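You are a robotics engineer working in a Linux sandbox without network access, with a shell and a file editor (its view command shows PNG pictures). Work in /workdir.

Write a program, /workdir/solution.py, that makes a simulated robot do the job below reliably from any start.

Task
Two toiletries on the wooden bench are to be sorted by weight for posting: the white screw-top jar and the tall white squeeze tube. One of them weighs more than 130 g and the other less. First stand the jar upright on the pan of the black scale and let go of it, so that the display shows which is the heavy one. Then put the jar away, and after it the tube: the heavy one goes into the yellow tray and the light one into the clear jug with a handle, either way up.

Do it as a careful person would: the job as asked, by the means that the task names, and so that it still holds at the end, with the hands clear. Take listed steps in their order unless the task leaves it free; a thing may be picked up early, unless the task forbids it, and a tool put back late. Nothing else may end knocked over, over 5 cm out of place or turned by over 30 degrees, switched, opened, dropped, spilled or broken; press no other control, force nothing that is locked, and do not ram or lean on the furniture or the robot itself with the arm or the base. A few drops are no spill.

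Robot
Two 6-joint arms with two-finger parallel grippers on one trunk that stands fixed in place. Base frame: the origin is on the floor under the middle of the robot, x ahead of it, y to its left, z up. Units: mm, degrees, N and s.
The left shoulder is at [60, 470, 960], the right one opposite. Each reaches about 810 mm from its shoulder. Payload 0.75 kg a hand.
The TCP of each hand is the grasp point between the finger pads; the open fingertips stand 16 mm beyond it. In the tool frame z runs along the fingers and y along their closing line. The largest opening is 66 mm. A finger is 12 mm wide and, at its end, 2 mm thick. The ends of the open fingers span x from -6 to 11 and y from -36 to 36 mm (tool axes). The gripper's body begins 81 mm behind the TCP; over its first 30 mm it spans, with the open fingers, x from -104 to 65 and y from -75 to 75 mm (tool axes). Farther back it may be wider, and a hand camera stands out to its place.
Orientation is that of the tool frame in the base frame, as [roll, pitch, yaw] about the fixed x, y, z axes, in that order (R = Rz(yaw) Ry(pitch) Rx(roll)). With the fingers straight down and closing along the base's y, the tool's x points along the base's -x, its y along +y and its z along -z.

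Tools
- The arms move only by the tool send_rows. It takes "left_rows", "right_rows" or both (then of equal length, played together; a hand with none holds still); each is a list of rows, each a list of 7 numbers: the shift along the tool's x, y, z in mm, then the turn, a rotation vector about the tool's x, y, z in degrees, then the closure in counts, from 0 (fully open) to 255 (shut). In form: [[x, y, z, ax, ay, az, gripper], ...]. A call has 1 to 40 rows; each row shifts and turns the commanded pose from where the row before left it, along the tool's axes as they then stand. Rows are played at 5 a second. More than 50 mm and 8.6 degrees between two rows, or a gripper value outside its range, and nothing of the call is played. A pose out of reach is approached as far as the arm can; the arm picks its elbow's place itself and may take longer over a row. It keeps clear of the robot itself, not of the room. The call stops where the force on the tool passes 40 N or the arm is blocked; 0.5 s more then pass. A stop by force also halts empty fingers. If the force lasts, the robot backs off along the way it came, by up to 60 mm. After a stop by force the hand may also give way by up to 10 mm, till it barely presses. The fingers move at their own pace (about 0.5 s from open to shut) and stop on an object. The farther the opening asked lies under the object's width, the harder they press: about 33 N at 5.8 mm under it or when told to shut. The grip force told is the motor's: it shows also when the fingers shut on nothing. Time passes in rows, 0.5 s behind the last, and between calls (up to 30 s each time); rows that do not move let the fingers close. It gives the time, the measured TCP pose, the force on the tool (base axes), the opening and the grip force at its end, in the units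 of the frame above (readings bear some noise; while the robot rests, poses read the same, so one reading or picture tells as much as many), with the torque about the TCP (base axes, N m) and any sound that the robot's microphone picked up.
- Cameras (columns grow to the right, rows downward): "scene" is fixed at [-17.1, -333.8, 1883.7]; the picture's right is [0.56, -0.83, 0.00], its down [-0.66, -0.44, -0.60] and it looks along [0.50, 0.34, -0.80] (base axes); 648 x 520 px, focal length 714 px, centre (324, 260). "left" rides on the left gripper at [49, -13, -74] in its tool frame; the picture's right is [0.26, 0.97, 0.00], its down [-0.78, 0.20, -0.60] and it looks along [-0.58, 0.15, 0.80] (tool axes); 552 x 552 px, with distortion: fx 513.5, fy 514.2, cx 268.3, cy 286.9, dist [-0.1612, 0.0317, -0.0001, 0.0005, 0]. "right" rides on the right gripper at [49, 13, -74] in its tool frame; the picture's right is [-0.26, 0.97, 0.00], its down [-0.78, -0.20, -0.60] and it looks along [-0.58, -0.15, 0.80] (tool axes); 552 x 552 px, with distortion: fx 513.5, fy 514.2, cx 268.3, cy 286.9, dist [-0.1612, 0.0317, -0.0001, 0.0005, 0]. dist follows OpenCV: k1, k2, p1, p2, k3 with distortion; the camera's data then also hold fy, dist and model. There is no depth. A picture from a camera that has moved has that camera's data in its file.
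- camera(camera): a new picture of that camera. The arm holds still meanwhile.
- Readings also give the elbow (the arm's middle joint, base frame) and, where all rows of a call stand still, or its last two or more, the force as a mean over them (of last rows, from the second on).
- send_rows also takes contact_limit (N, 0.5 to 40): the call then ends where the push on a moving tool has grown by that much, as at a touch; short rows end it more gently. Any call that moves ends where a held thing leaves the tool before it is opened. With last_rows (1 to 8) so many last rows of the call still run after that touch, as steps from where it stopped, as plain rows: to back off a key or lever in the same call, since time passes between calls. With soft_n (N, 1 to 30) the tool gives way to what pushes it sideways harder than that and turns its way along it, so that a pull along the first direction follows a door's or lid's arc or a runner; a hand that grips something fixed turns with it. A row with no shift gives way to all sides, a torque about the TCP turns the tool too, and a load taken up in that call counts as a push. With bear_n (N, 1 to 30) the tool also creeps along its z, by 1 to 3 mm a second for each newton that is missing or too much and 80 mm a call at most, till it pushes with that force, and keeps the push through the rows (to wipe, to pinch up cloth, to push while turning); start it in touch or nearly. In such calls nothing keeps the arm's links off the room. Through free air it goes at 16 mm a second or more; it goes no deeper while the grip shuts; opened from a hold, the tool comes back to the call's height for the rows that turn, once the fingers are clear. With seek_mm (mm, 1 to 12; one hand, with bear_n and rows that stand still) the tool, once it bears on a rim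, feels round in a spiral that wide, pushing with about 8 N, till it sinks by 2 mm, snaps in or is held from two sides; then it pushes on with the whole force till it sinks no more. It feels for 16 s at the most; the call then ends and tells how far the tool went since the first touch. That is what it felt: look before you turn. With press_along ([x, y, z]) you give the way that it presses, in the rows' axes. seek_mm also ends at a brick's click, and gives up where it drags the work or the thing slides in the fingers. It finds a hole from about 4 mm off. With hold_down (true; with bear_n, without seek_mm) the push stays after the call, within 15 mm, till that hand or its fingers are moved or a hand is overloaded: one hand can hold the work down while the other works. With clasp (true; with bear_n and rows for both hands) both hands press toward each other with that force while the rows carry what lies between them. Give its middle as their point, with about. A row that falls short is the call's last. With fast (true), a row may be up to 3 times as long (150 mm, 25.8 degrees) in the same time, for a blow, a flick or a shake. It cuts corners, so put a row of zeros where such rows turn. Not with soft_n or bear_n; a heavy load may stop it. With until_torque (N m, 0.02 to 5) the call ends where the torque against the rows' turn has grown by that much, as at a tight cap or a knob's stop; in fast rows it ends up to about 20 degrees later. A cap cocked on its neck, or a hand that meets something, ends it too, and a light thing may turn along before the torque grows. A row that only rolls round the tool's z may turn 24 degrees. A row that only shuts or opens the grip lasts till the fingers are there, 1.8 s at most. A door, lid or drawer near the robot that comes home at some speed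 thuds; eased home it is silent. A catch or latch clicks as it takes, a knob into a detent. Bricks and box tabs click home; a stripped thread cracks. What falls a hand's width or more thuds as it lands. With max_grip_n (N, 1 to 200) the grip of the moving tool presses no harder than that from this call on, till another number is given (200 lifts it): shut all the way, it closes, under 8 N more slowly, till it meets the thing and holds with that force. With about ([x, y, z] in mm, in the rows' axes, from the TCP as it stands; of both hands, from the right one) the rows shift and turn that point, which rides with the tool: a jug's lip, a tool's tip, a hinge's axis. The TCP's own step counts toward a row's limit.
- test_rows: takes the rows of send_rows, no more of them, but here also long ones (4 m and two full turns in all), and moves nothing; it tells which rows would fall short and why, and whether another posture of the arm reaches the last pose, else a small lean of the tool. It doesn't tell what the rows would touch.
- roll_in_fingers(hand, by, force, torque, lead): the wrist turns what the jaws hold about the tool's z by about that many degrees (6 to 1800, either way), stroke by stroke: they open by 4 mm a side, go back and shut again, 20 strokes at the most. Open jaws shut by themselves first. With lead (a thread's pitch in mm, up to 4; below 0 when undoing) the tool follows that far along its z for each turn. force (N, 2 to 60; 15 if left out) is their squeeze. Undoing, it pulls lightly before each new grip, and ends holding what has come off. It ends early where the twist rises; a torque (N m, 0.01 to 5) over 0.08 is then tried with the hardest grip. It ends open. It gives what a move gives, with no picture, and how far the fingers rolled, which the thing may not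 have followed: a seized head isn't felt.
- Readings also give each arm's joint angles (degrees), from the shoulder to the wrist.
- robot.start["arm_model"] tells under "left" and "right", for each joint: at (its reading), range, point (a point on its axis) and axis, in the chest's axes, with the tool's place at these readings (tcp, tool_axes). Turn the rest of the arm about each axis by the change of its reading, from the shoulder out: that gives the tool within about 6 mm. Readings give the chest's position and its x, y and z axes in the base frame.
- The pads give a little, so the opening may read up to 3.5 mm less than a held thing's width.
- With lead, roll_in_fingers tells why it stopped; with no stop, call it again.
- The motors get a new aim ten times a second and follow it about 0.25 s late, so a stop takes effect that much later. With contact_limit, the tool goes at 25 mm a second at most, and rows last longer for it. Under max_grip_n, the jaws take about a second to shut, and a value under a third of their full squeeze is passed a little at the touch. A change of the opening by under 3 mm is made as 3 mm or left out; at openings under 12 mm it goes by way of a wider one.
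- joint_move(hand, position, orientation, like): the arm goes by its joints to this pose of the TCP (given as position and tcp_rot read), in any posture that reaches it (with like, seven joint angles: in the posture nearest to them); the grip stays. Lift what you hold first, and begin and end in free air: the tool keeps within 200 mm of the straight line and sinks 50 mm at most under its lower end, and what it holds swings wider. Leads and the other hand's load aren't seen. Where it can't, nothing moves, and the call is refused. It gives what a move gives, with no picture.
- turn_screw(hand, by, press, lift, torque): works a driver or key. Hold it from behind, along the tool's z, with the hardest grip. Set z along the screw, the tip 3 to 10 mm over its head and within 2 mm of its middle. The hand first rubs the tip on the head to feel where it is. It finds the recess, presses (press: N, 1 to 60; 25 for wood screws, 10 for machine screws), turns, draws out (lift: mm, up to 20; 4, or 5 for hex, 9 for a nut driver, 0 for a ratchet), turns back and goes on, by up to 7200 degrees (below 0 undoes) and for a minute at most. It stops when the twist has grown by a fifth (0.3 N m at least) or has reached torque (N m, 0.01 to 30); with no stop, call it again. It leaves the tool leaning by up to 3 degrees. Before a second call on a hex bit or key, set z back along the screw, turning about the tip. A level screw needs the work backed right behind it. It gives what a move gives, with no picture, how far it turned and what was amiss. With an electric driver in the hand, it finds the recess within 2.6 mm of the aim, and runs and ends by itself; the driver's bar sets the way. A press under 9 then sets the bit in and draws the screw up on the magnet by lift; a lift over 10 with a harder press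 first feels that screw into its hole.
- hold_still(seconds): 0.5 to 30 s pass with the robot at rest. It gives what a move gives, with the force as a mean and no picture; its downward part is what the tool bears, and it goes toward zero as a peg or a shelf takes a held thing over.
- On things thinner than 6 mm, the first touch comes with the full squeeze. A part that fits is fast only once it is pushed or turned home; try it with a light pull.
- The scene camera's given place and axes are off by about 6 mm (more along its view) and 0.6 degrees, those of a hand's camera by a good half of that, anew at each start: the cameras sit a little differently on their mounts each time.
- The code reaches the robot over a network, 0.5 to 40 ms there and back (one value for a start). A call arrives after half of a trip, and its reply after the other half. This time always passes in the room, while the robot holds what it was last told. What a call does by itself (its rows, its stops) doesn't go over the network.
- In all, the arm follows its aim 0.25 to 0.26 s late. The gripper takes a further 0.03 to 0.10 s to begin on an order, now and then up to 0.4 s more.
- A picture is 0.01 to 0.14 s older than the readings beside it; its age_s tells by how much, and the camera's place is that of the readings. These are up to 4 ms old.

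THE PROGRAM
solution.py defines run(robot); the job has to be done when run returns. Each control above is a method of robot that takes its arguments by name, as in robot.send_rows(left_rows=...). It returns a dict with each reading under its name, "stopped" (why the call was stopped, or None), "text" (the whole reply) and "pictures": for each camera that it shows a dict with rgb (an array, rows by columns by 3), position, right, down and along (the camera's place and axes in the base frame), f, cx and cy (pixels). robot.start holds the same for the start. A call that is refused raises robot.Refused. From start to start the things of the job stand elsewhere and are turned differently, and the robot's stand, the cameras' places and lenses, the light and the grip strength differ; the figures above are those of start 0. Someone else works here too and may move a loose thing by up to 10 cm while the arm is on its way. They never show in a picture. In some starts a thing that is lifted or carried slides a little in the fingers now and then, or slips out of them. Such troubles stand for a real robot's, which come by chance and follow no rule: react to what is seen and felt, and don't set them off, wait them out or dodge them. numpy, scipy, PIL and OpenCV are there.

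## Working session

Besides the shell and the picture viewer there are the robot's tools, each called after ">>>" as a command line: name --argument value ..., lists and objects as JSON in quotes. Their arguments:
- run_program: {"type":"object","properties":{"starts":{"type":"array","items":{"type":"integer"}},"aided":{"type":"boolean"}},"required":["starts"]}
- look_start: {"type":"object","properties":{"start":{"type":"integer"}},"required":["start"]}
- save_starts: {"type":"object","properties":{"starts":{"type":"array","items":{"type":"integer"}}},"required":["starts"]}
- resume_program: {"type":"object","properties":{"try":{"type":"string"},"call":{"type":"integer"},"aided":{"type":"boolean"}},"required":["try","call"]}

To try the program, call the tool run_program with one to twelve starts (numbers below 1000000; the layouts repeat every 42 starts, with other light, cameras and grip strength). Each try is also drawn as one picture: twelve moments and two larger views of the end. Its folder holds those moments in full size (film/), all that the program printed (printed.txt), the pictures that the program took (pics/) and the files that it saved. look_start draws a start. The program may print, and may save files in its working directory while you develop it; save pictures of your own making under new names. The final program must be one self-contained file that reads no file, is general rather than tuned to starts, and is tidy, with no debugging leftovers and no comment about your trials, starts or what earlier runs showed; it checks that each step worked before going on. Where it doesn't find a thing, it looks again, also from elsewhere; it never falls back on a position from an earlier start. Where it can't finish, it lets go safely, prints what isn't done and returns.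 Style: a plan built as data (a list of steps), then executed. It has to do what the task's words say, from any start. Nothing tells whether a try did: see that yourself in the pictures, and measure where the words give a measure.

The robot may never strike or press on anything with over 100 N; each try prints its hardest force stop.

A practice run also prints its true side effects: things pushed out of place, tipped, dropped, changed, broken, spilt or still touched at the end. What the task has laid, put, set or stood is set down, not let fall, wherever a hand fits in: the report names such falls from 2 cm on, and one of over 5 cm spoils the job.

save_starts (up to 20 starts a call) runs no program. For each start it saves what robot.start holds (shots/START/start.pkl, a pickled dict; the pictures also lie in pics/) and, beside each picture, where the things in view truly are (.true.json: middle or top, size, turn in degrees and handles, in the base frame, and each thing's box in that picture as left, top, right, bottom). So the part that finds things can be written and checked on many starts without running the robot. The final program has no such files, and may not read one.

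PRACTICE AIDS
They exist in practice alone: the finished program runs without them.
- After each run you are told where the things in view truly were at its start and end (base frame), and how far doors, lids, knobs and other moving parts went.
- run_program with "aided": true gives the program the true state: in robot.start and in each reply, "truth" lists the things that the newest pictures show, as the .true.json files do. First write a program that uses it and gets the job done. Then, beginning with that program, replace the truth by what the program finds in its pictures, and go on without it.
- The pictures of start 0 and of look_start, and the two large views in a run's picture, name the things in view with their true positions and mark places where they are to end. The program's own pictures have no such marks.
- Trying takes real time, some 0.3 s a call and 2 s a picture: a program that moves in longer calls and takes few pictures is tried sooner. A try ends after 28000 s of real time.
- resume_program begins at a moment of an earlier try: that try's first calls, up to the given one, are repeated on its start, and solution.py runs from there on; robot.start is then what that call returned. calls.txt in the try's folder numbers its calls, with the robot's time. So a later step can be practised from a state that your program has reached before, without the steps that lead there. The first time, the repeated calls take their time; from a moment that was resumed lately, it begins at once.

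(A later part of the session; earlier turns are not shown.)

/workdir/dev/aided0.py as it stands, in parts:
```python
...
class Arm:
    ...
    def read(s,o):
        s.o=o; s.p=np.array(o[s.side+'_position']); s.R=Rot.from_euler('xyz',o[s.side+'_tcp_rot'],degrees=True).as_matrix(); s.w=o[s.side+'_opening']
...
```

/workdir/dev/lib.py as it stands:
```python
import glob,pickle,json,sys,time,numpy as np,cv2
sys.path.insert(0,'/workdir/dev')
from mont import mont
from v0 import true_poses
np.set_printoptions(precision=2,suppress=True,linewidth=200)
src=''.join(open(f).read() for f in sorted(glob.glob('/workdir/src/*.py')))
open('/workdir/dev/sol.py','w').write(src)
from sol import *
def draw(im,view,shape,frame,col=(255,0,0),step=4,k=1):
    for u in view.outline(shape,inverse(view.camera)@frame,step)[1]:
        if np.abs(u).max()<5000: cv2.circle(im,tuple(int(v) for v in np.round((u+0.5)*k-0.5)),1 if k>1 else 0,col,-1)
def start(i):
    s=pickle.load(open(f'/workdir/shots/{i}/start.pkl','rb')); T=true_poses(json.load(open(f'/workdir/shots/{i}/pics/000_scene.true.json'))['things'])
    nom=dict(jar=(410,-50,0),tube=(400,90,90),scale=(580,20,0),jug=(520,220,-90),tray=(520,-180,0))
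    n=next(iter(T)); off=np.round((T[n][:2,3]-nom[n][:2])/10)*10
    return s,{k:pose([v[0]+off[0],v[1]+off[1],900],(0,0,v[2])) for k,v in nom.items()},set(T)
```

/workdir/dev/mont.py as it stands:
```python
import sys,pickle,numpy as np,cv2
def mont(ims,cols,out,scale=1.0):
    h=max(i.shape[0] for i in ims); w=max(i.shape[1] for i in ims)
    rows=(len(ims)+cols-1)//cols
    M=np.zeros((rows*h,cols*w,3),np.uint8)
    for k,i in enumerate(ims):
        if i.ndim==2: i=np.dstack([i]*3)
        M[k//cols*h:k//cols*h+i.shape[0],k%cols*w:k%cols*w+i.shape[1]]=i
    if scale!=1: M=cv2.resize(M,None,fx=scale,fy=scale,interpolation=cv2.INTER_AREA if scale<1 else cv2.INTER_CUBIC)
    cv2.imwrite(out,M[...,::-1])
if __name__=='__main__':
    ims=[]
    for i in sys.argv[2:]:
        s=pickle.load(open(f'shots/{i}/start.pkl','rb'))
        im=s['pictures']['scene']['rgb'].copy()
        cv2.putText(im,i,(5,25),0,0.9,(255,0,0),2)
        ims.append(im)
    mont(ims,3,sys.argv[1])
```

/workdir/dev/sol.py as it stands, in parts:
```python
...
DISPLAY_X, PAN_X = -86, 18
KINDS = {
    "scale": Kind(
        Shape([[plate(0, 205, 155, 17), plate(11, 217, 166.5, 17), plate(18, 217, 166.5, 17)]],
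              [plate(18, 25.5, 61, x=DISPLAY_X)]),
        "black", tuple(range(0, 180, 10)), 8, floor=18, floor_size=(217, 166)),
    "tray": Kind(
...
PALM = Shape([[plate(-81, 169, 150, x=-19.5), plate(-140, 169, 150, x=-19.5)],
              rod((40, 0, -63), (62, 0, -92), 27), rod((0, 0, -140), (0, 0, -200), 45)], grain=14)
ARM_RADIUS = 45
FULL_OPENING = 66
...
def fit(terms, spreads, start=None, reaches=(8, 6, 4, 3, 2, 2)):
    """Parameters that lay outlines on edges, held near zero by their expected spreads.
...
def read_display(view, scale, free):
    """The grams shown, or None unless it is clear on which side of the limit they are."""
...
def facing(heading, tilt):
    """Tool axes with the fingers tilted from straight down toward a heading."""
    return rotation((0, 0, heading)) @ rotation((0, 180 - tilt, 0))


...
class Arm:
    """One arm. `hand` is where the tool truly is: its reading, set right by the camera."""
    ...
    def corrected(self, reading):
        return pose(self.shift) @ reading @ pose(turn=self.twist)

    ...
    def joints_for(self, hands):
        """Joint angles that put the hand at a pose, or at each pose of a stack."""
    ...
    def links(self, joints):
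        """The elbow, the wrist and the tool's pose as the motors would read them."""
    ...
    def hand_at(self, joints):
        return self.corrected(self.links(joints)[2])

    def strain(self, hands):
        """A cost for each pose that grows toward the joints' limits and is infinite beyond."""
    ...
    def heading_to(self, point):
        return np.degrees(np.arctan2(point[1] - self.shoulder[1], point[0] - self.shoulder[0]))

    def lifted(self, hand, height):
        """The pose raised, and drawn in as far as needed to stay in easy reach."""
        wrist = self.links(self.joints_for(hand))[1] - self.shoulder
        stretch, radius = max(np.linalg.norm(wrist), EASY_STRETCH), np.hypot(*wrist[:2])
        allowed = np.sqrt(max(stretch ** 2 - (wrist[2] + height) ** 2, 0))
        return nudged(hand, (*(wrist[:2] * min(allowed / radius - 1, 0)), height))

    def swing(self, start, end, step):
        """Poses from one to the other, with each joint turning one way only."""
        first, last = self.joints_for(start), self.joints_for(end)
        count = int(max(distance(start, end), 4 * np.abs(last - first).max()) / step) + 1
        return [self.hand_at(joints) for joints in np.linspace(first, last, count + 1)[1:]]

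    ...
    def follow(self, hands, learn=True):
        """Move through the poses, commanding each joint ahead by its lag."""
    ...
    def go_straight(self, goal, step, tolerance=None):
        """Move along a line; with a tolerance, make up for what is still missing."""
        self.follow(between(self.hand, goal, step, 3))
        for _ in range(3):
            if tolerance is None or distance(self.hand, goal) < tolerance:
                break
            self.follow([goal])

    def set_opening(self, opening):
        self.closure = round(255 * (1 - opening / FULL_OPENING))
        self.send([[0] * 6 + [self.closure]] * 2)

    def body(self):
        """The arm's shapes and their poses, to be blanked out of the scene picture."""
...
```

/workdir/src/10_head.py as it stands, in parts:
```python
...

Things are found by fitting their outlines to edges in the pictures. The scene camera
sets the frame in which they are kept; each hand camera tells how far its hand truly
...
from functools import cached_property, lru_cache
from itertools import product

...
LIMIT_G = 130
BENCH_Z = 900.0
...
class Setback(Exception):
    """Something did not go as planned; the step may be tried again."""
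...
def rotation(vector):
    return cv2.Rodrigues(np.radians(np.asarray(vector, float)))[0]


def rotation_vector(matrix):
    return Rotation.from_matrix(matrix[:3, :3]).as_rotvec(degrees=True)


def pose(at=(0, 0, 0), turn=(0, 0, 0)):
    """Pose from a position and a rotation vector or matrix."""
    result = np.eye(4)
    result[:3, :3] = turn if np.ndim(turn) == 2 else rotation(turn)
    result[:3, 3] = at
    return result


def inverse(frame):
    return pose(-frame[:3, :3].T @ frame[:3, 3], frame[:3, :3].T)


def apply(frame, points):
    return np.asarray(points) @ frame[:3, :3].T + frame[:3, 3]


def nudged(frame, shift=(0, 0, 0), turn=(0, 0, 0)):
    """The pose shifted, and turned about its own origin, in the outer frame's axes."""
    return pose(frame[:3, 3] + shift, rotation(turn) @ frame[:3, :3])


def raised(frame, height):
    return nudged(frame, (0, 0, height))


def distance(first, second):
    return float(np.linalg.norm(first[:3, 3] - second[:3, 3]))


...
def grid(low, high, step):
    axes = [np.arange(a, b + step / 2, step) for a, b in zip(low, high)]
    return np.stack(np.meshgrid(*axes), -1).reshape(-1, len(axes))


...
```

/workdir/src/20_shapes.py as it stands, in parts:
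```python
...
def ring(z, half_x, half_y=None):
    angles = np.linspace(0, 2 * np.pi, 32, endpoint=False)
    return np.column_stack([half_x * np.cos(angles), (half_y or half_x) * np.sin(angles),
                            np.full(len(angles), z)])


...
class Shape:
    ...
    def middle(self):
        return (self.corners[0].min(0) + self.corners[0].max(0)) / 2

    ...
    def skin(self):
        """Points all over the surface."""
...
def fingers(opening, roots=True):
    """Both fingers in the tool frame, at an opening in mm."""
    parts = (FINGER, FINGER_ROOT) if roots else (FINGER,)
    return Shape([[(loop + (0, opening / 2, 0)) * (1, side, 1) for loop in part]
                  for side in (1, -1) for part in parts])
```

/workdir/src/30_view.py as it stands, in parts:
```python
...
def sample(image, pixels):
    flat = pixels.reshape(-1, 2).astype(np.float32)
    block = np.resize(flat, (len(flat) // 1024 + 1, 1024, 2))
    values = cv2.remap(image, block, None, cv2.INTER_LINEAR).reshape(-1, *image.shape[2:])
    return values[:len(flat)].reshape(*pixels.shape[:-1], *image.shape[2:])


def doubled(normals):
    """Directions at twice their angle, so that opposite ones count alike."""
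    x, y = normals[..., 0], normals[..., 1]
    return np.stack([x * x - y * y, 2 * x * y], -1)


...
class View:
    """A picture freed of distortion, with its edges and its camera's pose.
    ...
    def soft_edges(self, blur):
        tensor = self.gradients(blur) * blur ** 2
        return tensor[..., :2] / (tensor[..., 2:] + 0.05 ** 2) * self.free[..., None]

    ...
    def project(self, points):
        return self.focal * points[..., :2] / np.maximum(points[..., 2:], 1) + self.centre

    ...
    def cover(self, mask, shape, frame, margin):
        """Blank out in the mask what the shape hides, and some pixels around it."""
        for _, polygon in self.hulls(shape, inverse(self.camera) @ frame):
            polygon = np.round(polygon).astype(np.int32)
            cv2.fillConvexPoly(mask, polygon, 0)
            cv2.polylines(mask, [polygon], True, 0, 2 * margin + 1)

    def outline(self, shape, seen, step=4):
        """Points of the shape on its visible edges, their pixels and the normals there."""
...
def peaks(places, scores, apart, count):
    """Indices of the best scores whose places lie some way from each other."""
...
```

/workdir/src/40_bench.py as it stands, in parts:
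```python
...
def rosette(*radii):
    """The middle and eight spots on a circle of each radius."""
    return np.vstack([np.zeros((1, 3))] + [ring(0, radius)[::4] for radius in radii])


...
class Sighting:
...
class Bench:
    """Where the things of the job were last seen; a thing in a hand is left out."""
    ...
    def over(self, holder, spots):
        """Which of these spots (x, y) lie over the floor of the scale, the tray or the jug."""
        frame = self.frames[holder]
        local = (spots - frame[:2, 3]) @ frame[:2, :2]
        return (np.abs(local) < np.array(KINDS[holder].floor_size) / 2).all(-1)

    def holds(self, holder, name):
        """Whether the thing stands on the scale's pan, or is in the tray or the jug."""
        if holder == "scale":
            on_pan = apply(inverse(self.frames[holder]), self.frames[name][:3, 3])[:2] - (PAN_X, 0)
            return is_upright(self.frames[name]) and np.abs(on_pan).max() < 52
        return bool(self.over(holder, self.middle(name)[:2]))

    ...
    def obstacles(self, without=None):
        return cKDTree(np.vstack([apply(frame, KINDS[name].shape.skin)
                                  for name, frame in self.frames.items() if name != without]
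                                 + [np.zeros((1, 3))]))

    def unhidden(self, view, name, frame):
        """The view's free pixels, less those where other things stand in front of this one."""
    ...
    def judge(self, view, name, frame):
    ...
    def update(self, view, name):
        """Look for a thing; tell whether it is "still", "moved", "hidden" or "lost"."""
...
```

```bash
cd /workdir; cat > src/60_plan.py <<'E'
# ---------------------------------------------------------------- choosing poses and routes

APPROACH = 95
ROUTE_ROOM = 24
ANY_SIDE = tuple(range(0, 360, 15))
FLAT_SIDES = (0, 180, 10, -10, 170, 190, 20, -20, 160, 200)


@dataclass(frozen=True)
class Hold:
    """A way to hold a thing: how high on it the fingertips reach, and from which sides."""
    tips: float
    sides: tuple
    cost: float
    width: float
    shallow: float = 0
    upended: bool = False


HOLDS = {
    "jar": (Hold(52, ANY_SIDE, 0, 50), Hold(61, ANY_SIDE, 0.7, 50), Hold(86, ANY_SIDE, 2, 45),
            Hold(93, ANY_SIDE, 4, 45), Hold(52, ANY_SIDE, 3, 50, shallow=8)),
    "tube": (Hold(100, FLAT_SIDES, 0, 17), Hold(126, FLAT_SIDES, 0.3, 12),
             Hold(136, FLAT_SIDES, 1, 10), Hold(146, FLAT_SIDES, 2.5, 8),
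             Hold(35, ANY_SIDE, 5, 30, shallow=8),
             Hold(128, ANY_SIDE, 5, 30, shallow=8, upended=True),
             Hold(144, ANY_SIDE, 5, 30, shallow=8, upended=True)),
}


@dataclass
class Landing:
    """Where a thing can be stood: spots with their costs, and the upright way down to them."""
    spots: np.ndarray
    costs: np.ndarray
    run_in: float


@dataclass
class Grasp:
    arm: Arm
    hold: Hold
    hand: np.ndarray
    on_thing: np.ndarray
    cost: float


class Space:
    """The free room among the things on the bench."""

    def __init__(self, bench, without=None):
        self.obstacles = bench.obstacles(without)

    def gap(self, points):
        nearest = self.obstacles.query(points, distance_upper_bound=90)[0].min()
        return min(nearest, points[:, 2].min() - BENCH_Z, 90)

    def room(self, arm, hand, opening, cargo=None):
        """The least spare distance around the arm, the fingers and the cargo's points."""
        elbow, wrist, _ = arm.links(arm.joints_for(hand))
        gaps = [self.gap(np.linspace(elbow, wrist, 12) + arm.shift) - ARM_RADIUS - 5,
                self.gap(apply(hand, PALM.skin)) - 10,
                self.gap(apply(hand, fingers(round(opening)).skin))]
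        if cargo is not None:
            gaps.append(self.gap(apply(hand, cargo)))
        return min(gaps)

    def cheapest(self, costs, room_at, wanted, bound=np.inf):
        """Index and total of the option whose cost and lack of room add up to the least."""
        best = None
        for index in np.argsort(costs)[:150]:
            if costs[index] >= bound:
                break
            room = room_at(index)
            total = costs[index] + 6 * max(1 - room / wanted, 0) ** 2
            if room > 3 and total < bound:
                best, bound = index, total
        return best, bound if best is not None else np.inf

    def route(self, arm, goal, step, cargo=None):
        """The lowest way to the goal that keeps clear of things: up, across and down."""
        start = arm.hand
        ends = [(end, self.room(arm, end, arm.opening, cargo)) for end in (start, goal)]
        heights = start[2, 3], goal[2, 3]
        levels = [max(heights) + rise for rise in (0, 20, 45, 75, 110, 150, 200)]
        best, least_lack = None, np.inf
        for level in [None] + levels:
            corners = [start, goal]
            if level:
                corners[1:1] = [arm.lifted(end, level - end[2, 3]) for end in corners
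                                if level > end[2, 3] + 1]
            if not np.isfinite(arm.strain(corners[1:])).all():
                continue
            legs = list(zip(corners, corners[1:]))
            checks = [hand for leg in legs for hand in arm.swing(*leg, 12)]
            rooms = np.array([self.room(arm, hand, arm.opening, cargo) for hand in checks])
            wanted = [min(ROUTE_ROOM, *(room - 2 + 0.3 * distance(hand, end) for end, room in ends))
                      for hand in checks]
            lack = max(np.max(wanted - rooms), 0)
            if lack < least_lack and rooms.min() > min(6, ends[0][1] - 2, ends[1][1] - 2):
                best = [hand for leg in legs for hand in (*arm.swing(*leg, step), leg[1])]
                least_lack = lack
            if least_lack == 0:
                break
        if best is None:
            raise Setback(f"the {arm.side} arm finds no free way")
        return best


def landing(bench, holder):
    """The spots on the scale's pan, in the tray, in the jug or, for None, on the bare bench."""
    if holder is None:
        places = np.array([frame[:2, 3] for frame in bench.first_frames.values()])
        spots = grid(places.min(0), places.max(0), 30)
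        spots = np.c_[spots, np.full(len(spots), BENCH_Z)]
        covered = np.any([bench.over(name, spots[:, :2]) for name in bench.frames], axis=0)
        spots = spots[~covered & (bench.obstacles().query(spots + (0, 0, 20))[0] > 55)]
        return Landing(spots, np.zeros(len(spots)), 25)
    if holder == "scale":
        offsets = np.vstack([rosette(18, 34), ring(0, 44)[2::4]])
        centre, costs = (PAN_X, 0, 0), (np.linalg.norm(offsets, axis=1) / 30) ** 2
    elif holder == "tray":
        offsets = np.c_[grid((-40, -12), (40, 12), 12) + (-2, 0), np.zeros(24)]
        centre, costs = (0, 0, 0), (offsets[:, 0] / 35) ** 2 + (offsets[:, 1] / 14) ** 2
    else:
        offsets = np.outer((0, 5, 10, 14, 17, 22, 28), (0, 0, 1))
        centre, costs = (0, 0, 0), 0.8 * offsets[:, 2] + 4 * np.maximum(offsets[:, 2] - 15, 0)
    kind = KINDS[holder]
    spots = apply(bench.frames[holder], offsets + centre + (0, 0, kind.floor))
    return Landing(spots, costs, kind.height - kind.floor + 22)


def choose_placing(space, arm, in_hand, width, goal, bound=np.inf):
    """The hand's pose that stands a held thing on one of the spots, and the cost of it."""
    spins = np.array([pose(turn=(0, 0, spin)) for spin in range(0, 360, 10)]) @ inverse(in_hand)
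    hands = (np.array([pose(spot) for spot in goal.spots]).reshape(-1, 1, 4, 4) @ spins).reshape(-1, 4, 4)
    if not len(hands):
        return None, np.inf
    hovers = pose((0, 0, goal.run_in)) @ hands
    costs = np.repeat(goal.costs, len(spins)) + (arm.strain(hands) + arm.strain(hovers)) / 2

    def room_at(index):
        backed_off = hands[index] @ pose((0, 0, -45))
        return min(space.room(arm, hand, width + 8) for hand in (hands[index], backed_off))

    index, cost = space.cheapest(costs, room_at, ROUTE_ROOM, bound)
    return (None if index is None else hands[index]), cost


def grasps(space, arm, name, frame):
    """The best grasp of the thing for each hold and tilt that the arm can take."""
    kind = KINDS[name]
    for hold, tilt in product(HOLDS[name], range(15, 90, 5)):
        end = kind.upended if hold.upended else np.eye(4)
        height = hold.tips + 16 * np.cos(np.radians(tilt))
        on_thing = np.array([end @ pose((0, 0, height), facing(side, tilt)) @ pose((0, 0, -hold.shallow))
                             for side in hold.sides])
        if apply(inverse(on_thing[0]), kind.shape.skin)[:, 2].min() < -68 and hold.tips < 100 and tilt < 55:
            continue
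        hands = frame @ on_thing
        starts = hands @ pose((0, 0, -APPROACH))
        costs = hold.cost + ((tilt - 40) / 30) ** 2 + arm.strain(hands) + arm.strain(starts) / 2
        costs += (hands[:, 2, 1] / 0.15) ** 2
        if hold.sides is FLAT_SIDES:
            costs += (np.sin(np.radians(hold.sides)) / 0.3) ** 2
        if np.isfinite(costs).any():
            yield costs, hold, hands, on_thing


def choose_grasp(bench, arms, name, goal):
    """The cheapest grasp from which the same hand can also stand the thing at the goal."""
    space = Space(bench, without=name)
    options = [(arm, *option) for arm in arms for option in grasps(space, arm, name, bench.frames[name])]
    best, bound = None, 40.0
    for arm, costs, hold, hands, on_thing in sorted(options, key=lambda option: option[1].min()):
        def room_at(index):
            return min(space.room(arm, hands[index] @ pose((0, 0, -back)), FULL_OPENING)
                       for back in (0, APPROACH / 2, APPROACH))

        end = KINDS[name].upended if hold.upended else np.eye(4)
        if costs.min() >= bound:
            break
        placing = choose_placing(space, arm, inverse(on_thing[0]) @ end, hold.width, goal,
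                                 bound - costs.min())[1]
        index, cost = space.cheapest(costs + placing, room_at, ROUTE_ROOM, bound)
        if index is not None:
            best, bound = Grasp(arm, hold, hands[index], on_thing[index], cost), cost
    return best


def vantages(bench, arm, point, best_range):
    """Poses from which the hand's camera looks at a point, the handiest first."""
    space, options = Space(bench), []
    for farther, tilt, aside in product((0, 50, 110, 190), (-10, 0, 10, 20, 30), (0, -22, 22, -45, 45)):
        axes = pose(turn=facing(arm.heading_to(point) + aside, tilt))
        back = apply(axes @ arm.mount, (0, 0, best_range + farther))
        hand = nudged(axes, point - back)
        cost = arm.strain(hand) + farther / 40 + ((tilt - 8) / 14) ** 2 + (aside / 35) ** 2
        options.append((float(cost), hand))
    options.sort(key=lambda option: option[0])
    return (hand for cost, hand in options
            if np.isfinite(cost) and space.room(arm, hand, FULL_OPENING) > 45)


E
python3 - <<'E'
p='/workdir/src/60_plan.py'; s=open(p).read()
s=s.replace('''        offsets = np.c_[grid((-40, -12), (40, 12), 12) + (-2, 0), np.zeros(24)]
''','''        offsets = np.array(list(product((-40, -20, 0, 20, 40), (-12, 0, 12), (0,))))
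''')
s=s.replace('''        if apply(inverse(on_thing[0]), kind.shape.skin)[:, 2].min() < -68 and hold.tips < 100 and tilt < 55:
            continue
''','''        if palm_gap(name, on_thing[0]) < 16:
            continue
''').replace('''def grasps(space, arm, name, frame):
    """The best grasp of the thing for each hold and tilt that the arm can take."""''','''def palm_gap(name, on_thing):
    return PALM_POINTS.query(apply(inverse(on_thing), KINDS[name].shape.skin[::4]))[0].min()


def grasps(arm, name, frame):
    """For each hold and tilt, the costs and poses of taking the thing from each side."""''').replace("grasps(space, arm, name, bench","grasps(arm, name, bench")
s=s.replace("ANY_SIDE = ","PALM_POINTS = cKDTree(PALM.skin)\nANY_SIDE = ",1)
open(p,'w').write(s)
E
cat > src/70_job.py <<'E'
# ---------------------------------------------------------------- seeing from the hand

def register(bench, arm, view, target, scene, spread_mm, spread_deg):
    """Set the hand's pose right from the known things in its picture.

    The target's own place is refined along with it. Returns the target's sighting.
    """
    reading = view.camera @ inverse(arm.given_mount)
    frames = dict(bench.frames)

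    def camera(x):
        return pose(x[:3]) @ arm.corrected(reading) @ pose(turn=x[3:6]) @ arm.mount

    def placed(name, x):
        return nudged(frames[name], (x[6], x[7], 0), (0, 0, x[8])) if name == target else frames[name]

    def settle(guess):
        view.camera = camera(guess)
        free = {name: bench.unhidden(view, name, frames[name]) for name in frames}
        terms = [(view, KINDS[name].shape, lambda x, n=name: inverse(camera(x)) @ placed(n, x), free[name])
                 for name in frames]
        if target in frames:
            terms.append((scene, KINDS[target].shape, lambda x: inverse(scene.camera) @ placed(target, x),
                          bench.unhidden(scene, target, frames[target])))
        x = fit(terms, spreads, guess, reaches=(20, 14, 10, 7, 5, 3, 2, 2))
        evidence = 0
        for _, shape, seen, mask in terms[:len(frames)]:
            support, visible = view.support(shape, seen(x), mask)
            evidence += (support - 0.2) * visible ** 0.5
        return evidence - 0.01 * np.sum((x / spreads) ** 2), x

    spreads = np.array([spread_mm, spread_mm, min(spread_mm, 6), *[spread_deg] * 3, 6, 6, 10])
    guesses = rough_cameras(view, frames, camera(np.zeros(6)), spread_mm, 2.5 * spread_deg)
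    hands = [guess @ inverse(arm.mount) for guess in guesses]
    now = arm.corrected(reading)
    starts = [np.r_[hand[:3, 3] - now[:3, 3], rotation_vector(inverse(now) @ hand), 0, 0, 0]
              for hand in hands]
    evidence, x = max((settle(start) for start in [np.zeros(9), *starts]), key=lambda r: r[0])
    view.camera = camera(x)
    if evidence < 0.15:
        view.camera = camera(np.zeros(6))
        return Sighting(None, 0, 0, 0)
    arm.shift, arm.twist, arm.is_registered = arm.shift + x[:3], arm.twist @ rotation(x[3:6]), True
    if target not in frames:
        return Sighting(None, 0, 0, 0)
    sighting = bench.judge(view, target, placed(target, x))
    if sighting.support > 0.35:
        bench.frames[target] = sighting.frame
    return sighting


def rough_cameras(view, frames, camera, span_mm, span_deg):
    """A few poses near the camera's at which the things' outlines meet edges best."""
    to_camera, points, tips = inverse(camera), [], []
    for name, frame in frames.items():
        own, pixels, normals = view.outline(KINDS[name].shape, to_camera @ frame, 7)
        depths = apply(to_camera @ frame, own)[:, 2:]
        near = (np.abs(pixels - view.centre) < 380).all(1) & (depths[:, 0] > 20)
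        for store, places in ((points, pixels), (tips, pixels + normals)):
            store.append((np.c_[(places - view.centre) / view.focal, np.ones(len(own))] * depths)[near])
    points, tips = np.vstack(points), np.vstack(tips)
    if len(points) < 10:
        return []
    edges = view.soft_edges(4)
    angles = np.arange(-span_deg, span_deg + 0.1, 0.8)
    turns = np.array(list(product(angles, angles, np.linspace(-span_deg, span_deg, 5) / 2)))
    matrices = Rotation.from_rotvec(turns, degrees=True).as_matrix().astype(np.float32)
    shifts = rosette(1.3 * span_mm)
    scores = []
    for shift in shifts @ camera[:3, :3]:
        pixels, ends = (view.project((p - shift).astype(np.float32) @ matrices) for p in (points, tips))
        scores.append((sample(edges, pixels) * doubled(ends - pixels)).sum((1, 2)))
    scores = np.array(scores)
    return [pose(shifts[scores[:, k].argmax()]) @ camera @ pose(turn=turns[k])
            for k in peaks(turns * (1, 1, 0.4), scores.max(0), 1.5, 3)]


# ---------------------------------------------------------------- the job

class Job:
    def __init__(self, robot):
        self.robot = robot
        self.arms = [Arm(robot, "left"), Arm(robot, "right")]
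        self.bench = Bench()
        self.scene = None
        self.destinations = {}
        self.grasp, self.landing_on = None, None

    @property
    def carrier(self):
        return next((arm for arm in self.arms if arm.cargo), None)

    # Looking

    def picture(self, camera):
        return View(self.robot.camera(camera=camera)["pictures"][camera])

    def look_at_scene(self):
        """A new scene picture; returns how each thing that is not in a hand was found."""
        self.scene = self.picture("scene")
        for arm in self.arms:
            for shape, frame in arm.body():
                self.scene.cover(self.scene.free, shape, frame, 5)
        held = self.carrier and self.carrier.cargo
        return {name: self.bench.update(self.scene, name) for name in KINDS if name != held}

    def look_from_hand(self, arm, target, spread_mm=4, spread_deg=1.2):
        """A picture from the hand, which sets its pose right; returns it and the target's sighting."""
        view = self.picture(arm.side)
        view.cover(view.free, fingers(round(arm.opening)), view.camera @ inverse(arm.mount), 8)
        if not arm.is_registered:
            spread_mm, spread_deg = 14, 3.5
        return view, register(self.bench, arm, view, target, self.scene, spread_mm, spread_deg)

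    def search_with_hands(self, name):
        """Look over the bench from several places, beginning where the thing was last."""
        places = [np.array([x, y, BENCH_Z]) for x, y in product((500, 650), (0, -250, 250))]
        if name in self.bench.frames:
            places.insert(0, self.bench.middle(name))
            del self.bench.frames[name]
        for place in places:
            for arm in sorted(self.arms, key=lambda arm: np.linalg.norm(arm.shoulder - place)):
                vantage = next(vantages(self.bench, arm, place, 420), None)
                if vantage is not None:
                    self.travel(arm, vantage)
                    view, _ = self.look_from_hand(arm, None, 6, 2)
                    self.park(arm)
                    if self.bench.update(view, name) == "moved":
                        return
        raise Setback(f"the {name} is nowhere to be seen")

    def survey(self):
        """Find every thing, with the arms out of the way."""
        for arm in self.arms:
            self.park(arm)
        for name, state in self.look_at_scene().items():
            if state == "lost" or (state == "hidden" and name not in self.bench.frames):
                self.search_with_hands(name)
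        if self.bench.first_view is None:
            self.bench.first_view, self.bench.first_frames = self.scene, dict(self.bench.frames)

    # Moving

    def travel(self, arm, goal):
        if arm.cargo:
            cargo = apply(arm.in_hand, KINDS[arm.cargo].shape.skin[::2])
            arm.follow(Space(self.bench).route(arm, goal, 18, cargo))
        else:
            arm.follow(Space(self.bench).route(arm, goal, 32))

    def park(self, arm):
        goal = arm.hand_at(arm.park_joints)
        if distance(arm.hand, goal) > 40:
            self.travel(arm, goal)

    def withdraw(self, arm, run_up=0):
        """Take the open fingers away from what they are around."""
        if run_up:
            arm.go_straight(arm.lifted(arm.hand, run_up), 10)
        for back, rise in ((APPROACH, 15), (60, 25), (30, 40), (0, 60)):
            goal = arm.lifted(arm.hand @ pose((0, 0, -back)), rise)
            if np.isfinite(arm.strain(goal)):
                arm.go_straight(goal, 14)
                break
        if arm.closure:
            arm.set_opening(FULL_OPENING)

    # Picking and placing

    def plan_grasp(self, name, holder):
        """A grasp that gets the thing to the holder, or else to a handier spot on the bench."""
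        for self.landing_on in (holder, None):
            self.grasp = choose_grasp(self.bench, self.arms, name, landing(self.bench, self.landing_on))
            if self.grasp:
                return self.grasp.arm
        raise Setback(f"no hand can get at the {name}")

    def aim(self, arm, name, spread_mm):
        """The grasp's pose after a fresh look at the thing from the hand."""
        if self.look_from_hand(arm, name, spread_mm)[1].support < 0.3:
            raise Setback(f"the {name} is not in front of the hand")
        return self.bench.frames[name] @ self.grasp.on_thing

    def pick(self, name, holder):
        arm = self.plan_grasp(name, holder)
        vantage = next(vantages(self.bench, arm, self.bench.middle(name), 320), None)
        if vantage is not None:
            self.travel(arm, vantage)
            self.look_at_scene()
            self.look_from_hand(arm, name, 6, 2)
            if self.plan_grasp(name, holder) is not arm:
                raise Setback(f"the {name} is now for the other hand")
        self.travel(arm, self.grasp.hand @ pose((0, 0, -APPROACH)))
        if "moved" in self.look_at_scene().values():
            raise Setback("something on the bench was moved")
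        arm.go_straight(self.aim(arm, name, 5) @ pose((0, 0, -48)), 12, tolerance=3)
        goal = self.aim(arm, name, 3)
        for _ in range(3):
            arm.go_straight(goal, 9, tolerance=2.5)
            goal = self.aim(arm, name, 3)
            if distance(arm.hand, goal) < 5:
                break
        arm.in_hand = inverse(arm.hand) @ self.bench.frames[name]
        arm.set_opening(0)
        if not 0.4 * self.grasp.hold.width < arm.opening < self.grasp.hold.width + 12:
            raise Setback(f"the fingers closed to {arm.opening} mm on the {name}")
        # The fingers centre the thing between them and square it to their faces.
        pinch = apply(arm.in_hand, (0, 0, self.grasp.on_thing[2, 3]))
        square = np.degrees(np.cross((0, 1, 0), arm.in_hand[:3, 2]) * arm.in_hand[1, 2])
        arm.in_hand = pose(pinch * (1, 0, 1), square) @ pose(-pinch) @ arm.in_hand
        arm.cargo = name
        inside = [KINDS[h].height for h in ("tray", "jug") if self.bench.holds(h, name)]
        del self.bench.frames[name]
        arm.go_straight(arm.lifted(arm.hand, 35 + sum(inside)), 9)
        self.check_hold(arm)

    def check_hold(self, arm):
        if arm.opening < 2:
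            raise Setback(f"the {arm.cargo} has slipped out")

    def choose_placing(self, arm, holder):
        end = KINDS[arm.cargo].upended if self.grasp.hold.upended else np.eye(4)
        for self.landing_on in (holder, None):
            goal = landing(self.bench, self.landing_on)
            hand, _ = choose_placing(Space(self.bench), arm, arm.in_hand @ end, arm.opening, goal)
            if hand is not None:
                return hand, goal.run_in
        raise Setback(f"there is no place in reach for the {arm.cargo}")

    def lower(self, arm, goal):
        """Lower the cargo in small steps until something bears it."""
        arm.go_straight(raised(goal, 16), 9, tolerance=5)
        self.check_hold(arm)
        if "moved" in self.look_at_scene().values():
            raise Setback("something on the bench was moved")
        above = arm.hand[2, 3] - goal[2, 3]
        for height in np.arange(above - 4, -24, -4):
            arm.follow([raised(goal, height)], learn=False)
            if arm.hand[2, 3] - goal[2, 3] - height > 7:
                return
        raise Setback(f"nothing bears the {arm.cargo}")

    def set_down(self, holder):
        arm = self.carrier
        name = arm.cargo
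        for _ in range(4):
            goal, run_in = self.choose_placing(arm, holder)
            self.travel(arm, raised(goal, run_in))
            self.check_hold(arm)
            if "moved" not in self.look_at_scene().values():
                break
        arm.go_straight(raised(goal, run_in), 9, tolerance=5)
        self.lower(arm, goal)
        frame = arm.hand @ arm.in_hand
        arm.set_opening(min(arm.opening + 24, FULL_OPENING))
        arm.cargo = None
        if frame[2, 2] > 0:
            ground = self.bench.ground(name, frame[None, :2, 3])[0]
            frame = pose((*frame[:2, 3], ground), rotation_vector(frame) * (0, 0, 1))
        self.bench.frames[name] = frame
        self.withdraw(arm)

    def recover(self):
        """Bring the hands into a state from which a step can begin anew."""
        for arm in self.arms:
            if arm.cargo and arm.opening < 2:
                self.bench.frames[arm.cargo] = arm.hand @ arm.in_hand
                arm.cargo = None
            if arm.cargo:
                arm.go_straight(arm.lifted(arm.hand, 40), 9)
                self.look_at_scene()
                continue
            if arm.closure:
                arm.set_opening(FULL_OPENING)
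            if Space(self.bench).room(arm, arm.hand, arm.opening) < 15:
                self.withdraw(arm)

    # The steps of the plan

    def put(self, name, holder):
        for _ in range(4):
            if not self.carrier:
                self.survey()
                if self.bench.holds(holder, name):
                    return
                self.pick(name, holder)
            self.set_down(holder)
        raise Setback(f"the {name} does not stay where it is put")

    def weigh(self, name, other):
        self.put(name, "scale")
        grams = self.read_scale()
        print(f"The {name} weighs {grams} g.")
        heavy, light = (name, other) if grams > LIMIT_G else (other, name)
        self.destinations = {heavy: "tray", light: "jug"}

    def read_scale(self):
        display = apply(self.bench.frames["scale"], (DISPLAY_X, 0, KINDS["scale"].floor))
        for skip, arm in product((0, 3, 6), sorted(self.arms, key=lambda arm: not arm.is_registered)):
            vantage = next(islice(vantages(self.bench, arm, display, 260), skip, None), None)
            if vantage is None:
                continue
            self.travel(arm, vantage)
            self.look_at_scene()
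            view, scale = self.look_from_hand(arm, "scale", 6, 2)
            if scale.support > 0.3:
                grams = read_display(view, scale.frame, view.free)
                if grams:
                    return grams
            self.park(arm)
        raise Setback("the display cannot be read")

    def put_away(self, name):
        self.put(name, self.destinations[name])

    def confirm(self, *names):
        for name in names:
            self.put_away(name)

    def attempt(self, step):
        for tries in range(TRIES_PER_STEP):
            try:
                if tries:
                    self.recover()
                getattr(self, step.action)(*step.things)
                return True
            except (Setback, self.robot.Refused) as why:
                print(f"Setback at '{step.words}': {why}")
        return False

    def give_up(self):
        """Stand down what is still held, and clear the hands."""
        for _ in range(3):
            try:
                self.recover()
                if self.carrier:
                    self.set_down(None)
                for arm in self.arms:
                    self.park(arm)
                return
            except (Setback, self.robot.Refused) as why:
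                print(f"Setback at letting go: {why}")


@dataclass(frozen=True)
class Step:
    words: str
    action: str
    things: tuple = ()


TRIES_PER_STEP = 8
PLAN = [
    Step("find the things on the bench", "survey"),
    Step("stand the jar on the scale", "put", ("jar", "scale")),
    Step("read the jar's weight", "weigh", ("jar", "tube")),
    Step("put the jar away", "put_away", ("jar",)),
    Step("put the tube away", "put_away", ("tube",)),
    Step("see that both are where they belong", "confirm", ("jar", "tube")),
]


def run(robot):
    job = Job(robot)
    for index, step in enumerate(PLAN):
        if not job.attempt(step):
            job.give_up()
            print("Not done:", "; ".join(left.words for left in PLAN[index:]))
            return
    print("Done:", ", ".join(f"the {name} is in the {holder}" for name, holder in job.destinations.items()))
E
sed -i 's/^from itertools import product/from itertools import islice, product/' src/10_head.py
cat > dev/p1.py <<'E'
from lib import *
class Fake:
    start=pickle.load(open('/workdir/shots/0/start.pkl','rb'))
arms=[Arm(Fake,'left'),Arm(Fake,'right')]
nom=dict(scale=(580,20,0),tray=(520,-180,0),jug=(520,220,-90),jar=(410,-50,0),tube=(400,90,90))
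def show(b,name,holder):
    t=time.time(); goal=landing(b,holder); g=choose_grasp(b,arms,name,goal)
    if not g: print('  ',name,holder,'NONE',round(time.time()-t,1)); return None
    sp=Space(b,name); end=KINDS[name].upended if g.hold.upended else np.eye(4)
    h,c=choose_placing(sp,g.arm,inverse(g.on_thing)@end,g.hold.width,goal); fr=h@inverse(g.on_thing)
    print('  ',name,holder,g.arm.side,'tips',g.hold.tips,'tilt',round(np.degrees(np.arccos(-g.hand[2,2]))),'cost %.1f'%g.cost,'pick',g.arm.joints_for(g.hand)[2:].round(),'room %.0f'%sp.room(g.arm,g.hand,66),'place',g.arm.joints_for(h)[2:].round(),'hover e %.0f'%g.arm.joints_for(raised(h,goal.run_in))[2],'room %.0f'%sp.room(g.arm,h,g.hold.width+8),(fr[:3,3]-b.frames[holder][:3,3]).round(),round(time.time()-t,1))
    return fr
if __name__=='__main__':
  for off in [(0,0),(0,-100),(50,-50),(50,0),(50,50)]:
    print(off); b=Bench(); b.frames={k:pose([v[0]+off[0],v[1]+off[1],900],(0,0,v[2])) for k,v in nom.items()}; b.first_frames=dict(b.frames)
    fr=show(b,'jar','scale')
    if fr is None: continue
    b.frames['jar']=fr; show(b,'jar','tray'); show(b,'jar','jug'); del b.frames['jar']; show(b,'tube','jug'); show(b,'tube','tray')
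E
cd dev; python3 p1.py
```

```text
(0, 0)
   jar scale right tips 52 tilt 50 cost 2.7 pick [ 93. -26.  13.  30.] room 23 place [44.  5. 33. -7.] hover e 41 room 24 [ -6. -24.  18.] 8.2
   jar tray right tips 52 tilt 45 cost 1.9 pick [36.  4. 43. -5.] room 33 place [ 85. -15.  22.  20.] hover e 79 room 20 [20.  0.  4.] 2.2
   jar jug left tips 93 tilt 50 cost 36.4 pick [ 29. -23.  49.  30.] room 21 place [ 82.  51.  51. -78.] hover e 57 room 3 [ 0.  0. 22.] 19.5
   tube jug left tips 126 tilt 35 cost 1.2 pick [ 70. -30.  64.  61.] room 34 place [76. -1. 48.  3.] hover e 43 room 28 [0. 0. 5.] 0.3
   tube tray right tips 100 tilt 45 cost 0.8 pick [ 45.  25.  49. -37.] room 40 place [85. -4. 28.  6.] hover e 76 room 40 [0. 0. 4.] 0.3
(0, -100)
   jar scale right tips 52 tilt 40 cost 0.3 pick [102.   6.  23.  -8.] room 28 place [43. -1. 46.  2.] hover e 39 room 40 [18.  0. 18.] 0.4
   jar tray right tips 52 tilt 40 cost 0.0 pick [43. -1. 46.  2.] room 40 place [97.  5. 25. -7.] hover e 90 room 23 [0. 0. 4.] 0.3
   jar jug NONE 4.1
   tube jug left tips 126 tilt 45 cost 1.7 pick [ 64. -31.  47.  47.] room 21 place [72. -4. 36.  6.] hover e 40 room 20 [ 0. -0.  5.] 0.4
   tube tray right tips 100 tilt 35 cost 0.7 pick [ 58.  27.  61. -53.] room 40 place [86. -3. 41.  5.] hover e 77 room 40 [0. 0. 4.] 0.2
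(50, -50)
   jar scale right tips 52 tilt 50 cost 2.9 pick [ 93. -48.  18.  58.] room 24 place [41.  6. 35. -8.] hover e 37 room 27 [ -6. -24.  18.] 0.5
   jar tray right tips 61 tilt 50 cost 2.2 pick [39.  6. 36. -8.] room 35 place [ 83. -16.  17.  19.] hover e 77 room 17 [20.  0.  4.] 1.8
   jar jug NONE 2.1
   tube jug left tips 126 tilt 45 cost 2.6 pick [ 63. -36.  52.  56.] room 21 place [68.  1. 37. -1.] hover e 34 room 20 [0. 0. 5.] 0.4
   tube tray right tips 100 tilt 45 cost 1.0 pick [ 47.  31.  51. -47.] room 40 place [ 79.   9.  30. -12.] hover e 71 room 40 [0. 0. 4.] 0.3
(50, 0)
   jar scale right tips 52 tilt 55 cost 5.7 pick [ 87. -66.  20.  78.] room 22 place [36. -2. 30.  2.] hover e 33 room 23 [-23. -17.  18.] 7.7
   jar tray right tips 86 tilt 60 cost 4.3 pick [39. -2. 26.  3.] room 40 place [ 83. -59.  12.  64.] hover e 76 room 22 [20.  0.  4.] 5.6
   jar jug NONE 11.7
   tube jug left tips 126 tilt 45 cost 2.0 pick [ 72. -40.  53.  64.] room 21 place [75. -6. 35.  9.] hover e 44 room 20 [0. 0. 5.] 0.3
   tube tray right tips 100 tilt 55 cost 1.7 pick [ 44.  41.  42. -52.] room 40 place [83.  2. 15. -2.] hover e 75 room 39 [0. 0. 4.] 0.2
(50, 50)
   jar scale left tips 86 tilt 45 cost 10.6 pick [ 55.  38.  53. -59.] room 31 place [ 36.  20.  50. -28.] hover e 31 room 6 [ 1. 41. 18.] 96.8
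   jar tray NONE 1.5
   jar jug NONE 18.2
   tube jug left tips 126 tilt 40 cost 1.6 pick [ 70. -38.  67.  73.] room 25 place [75.  2. 42. -3.] hover e 43 room 23 [0. 0. 5.] 0.3
   tube tray right tips 100 tilt 60 cost 3.9 pick [ 36.  29.  31. -34.] room 40 place [ 78. -57.  20.  65.] hover e 71 room 28 [0. 0. 4.] 0.3
```

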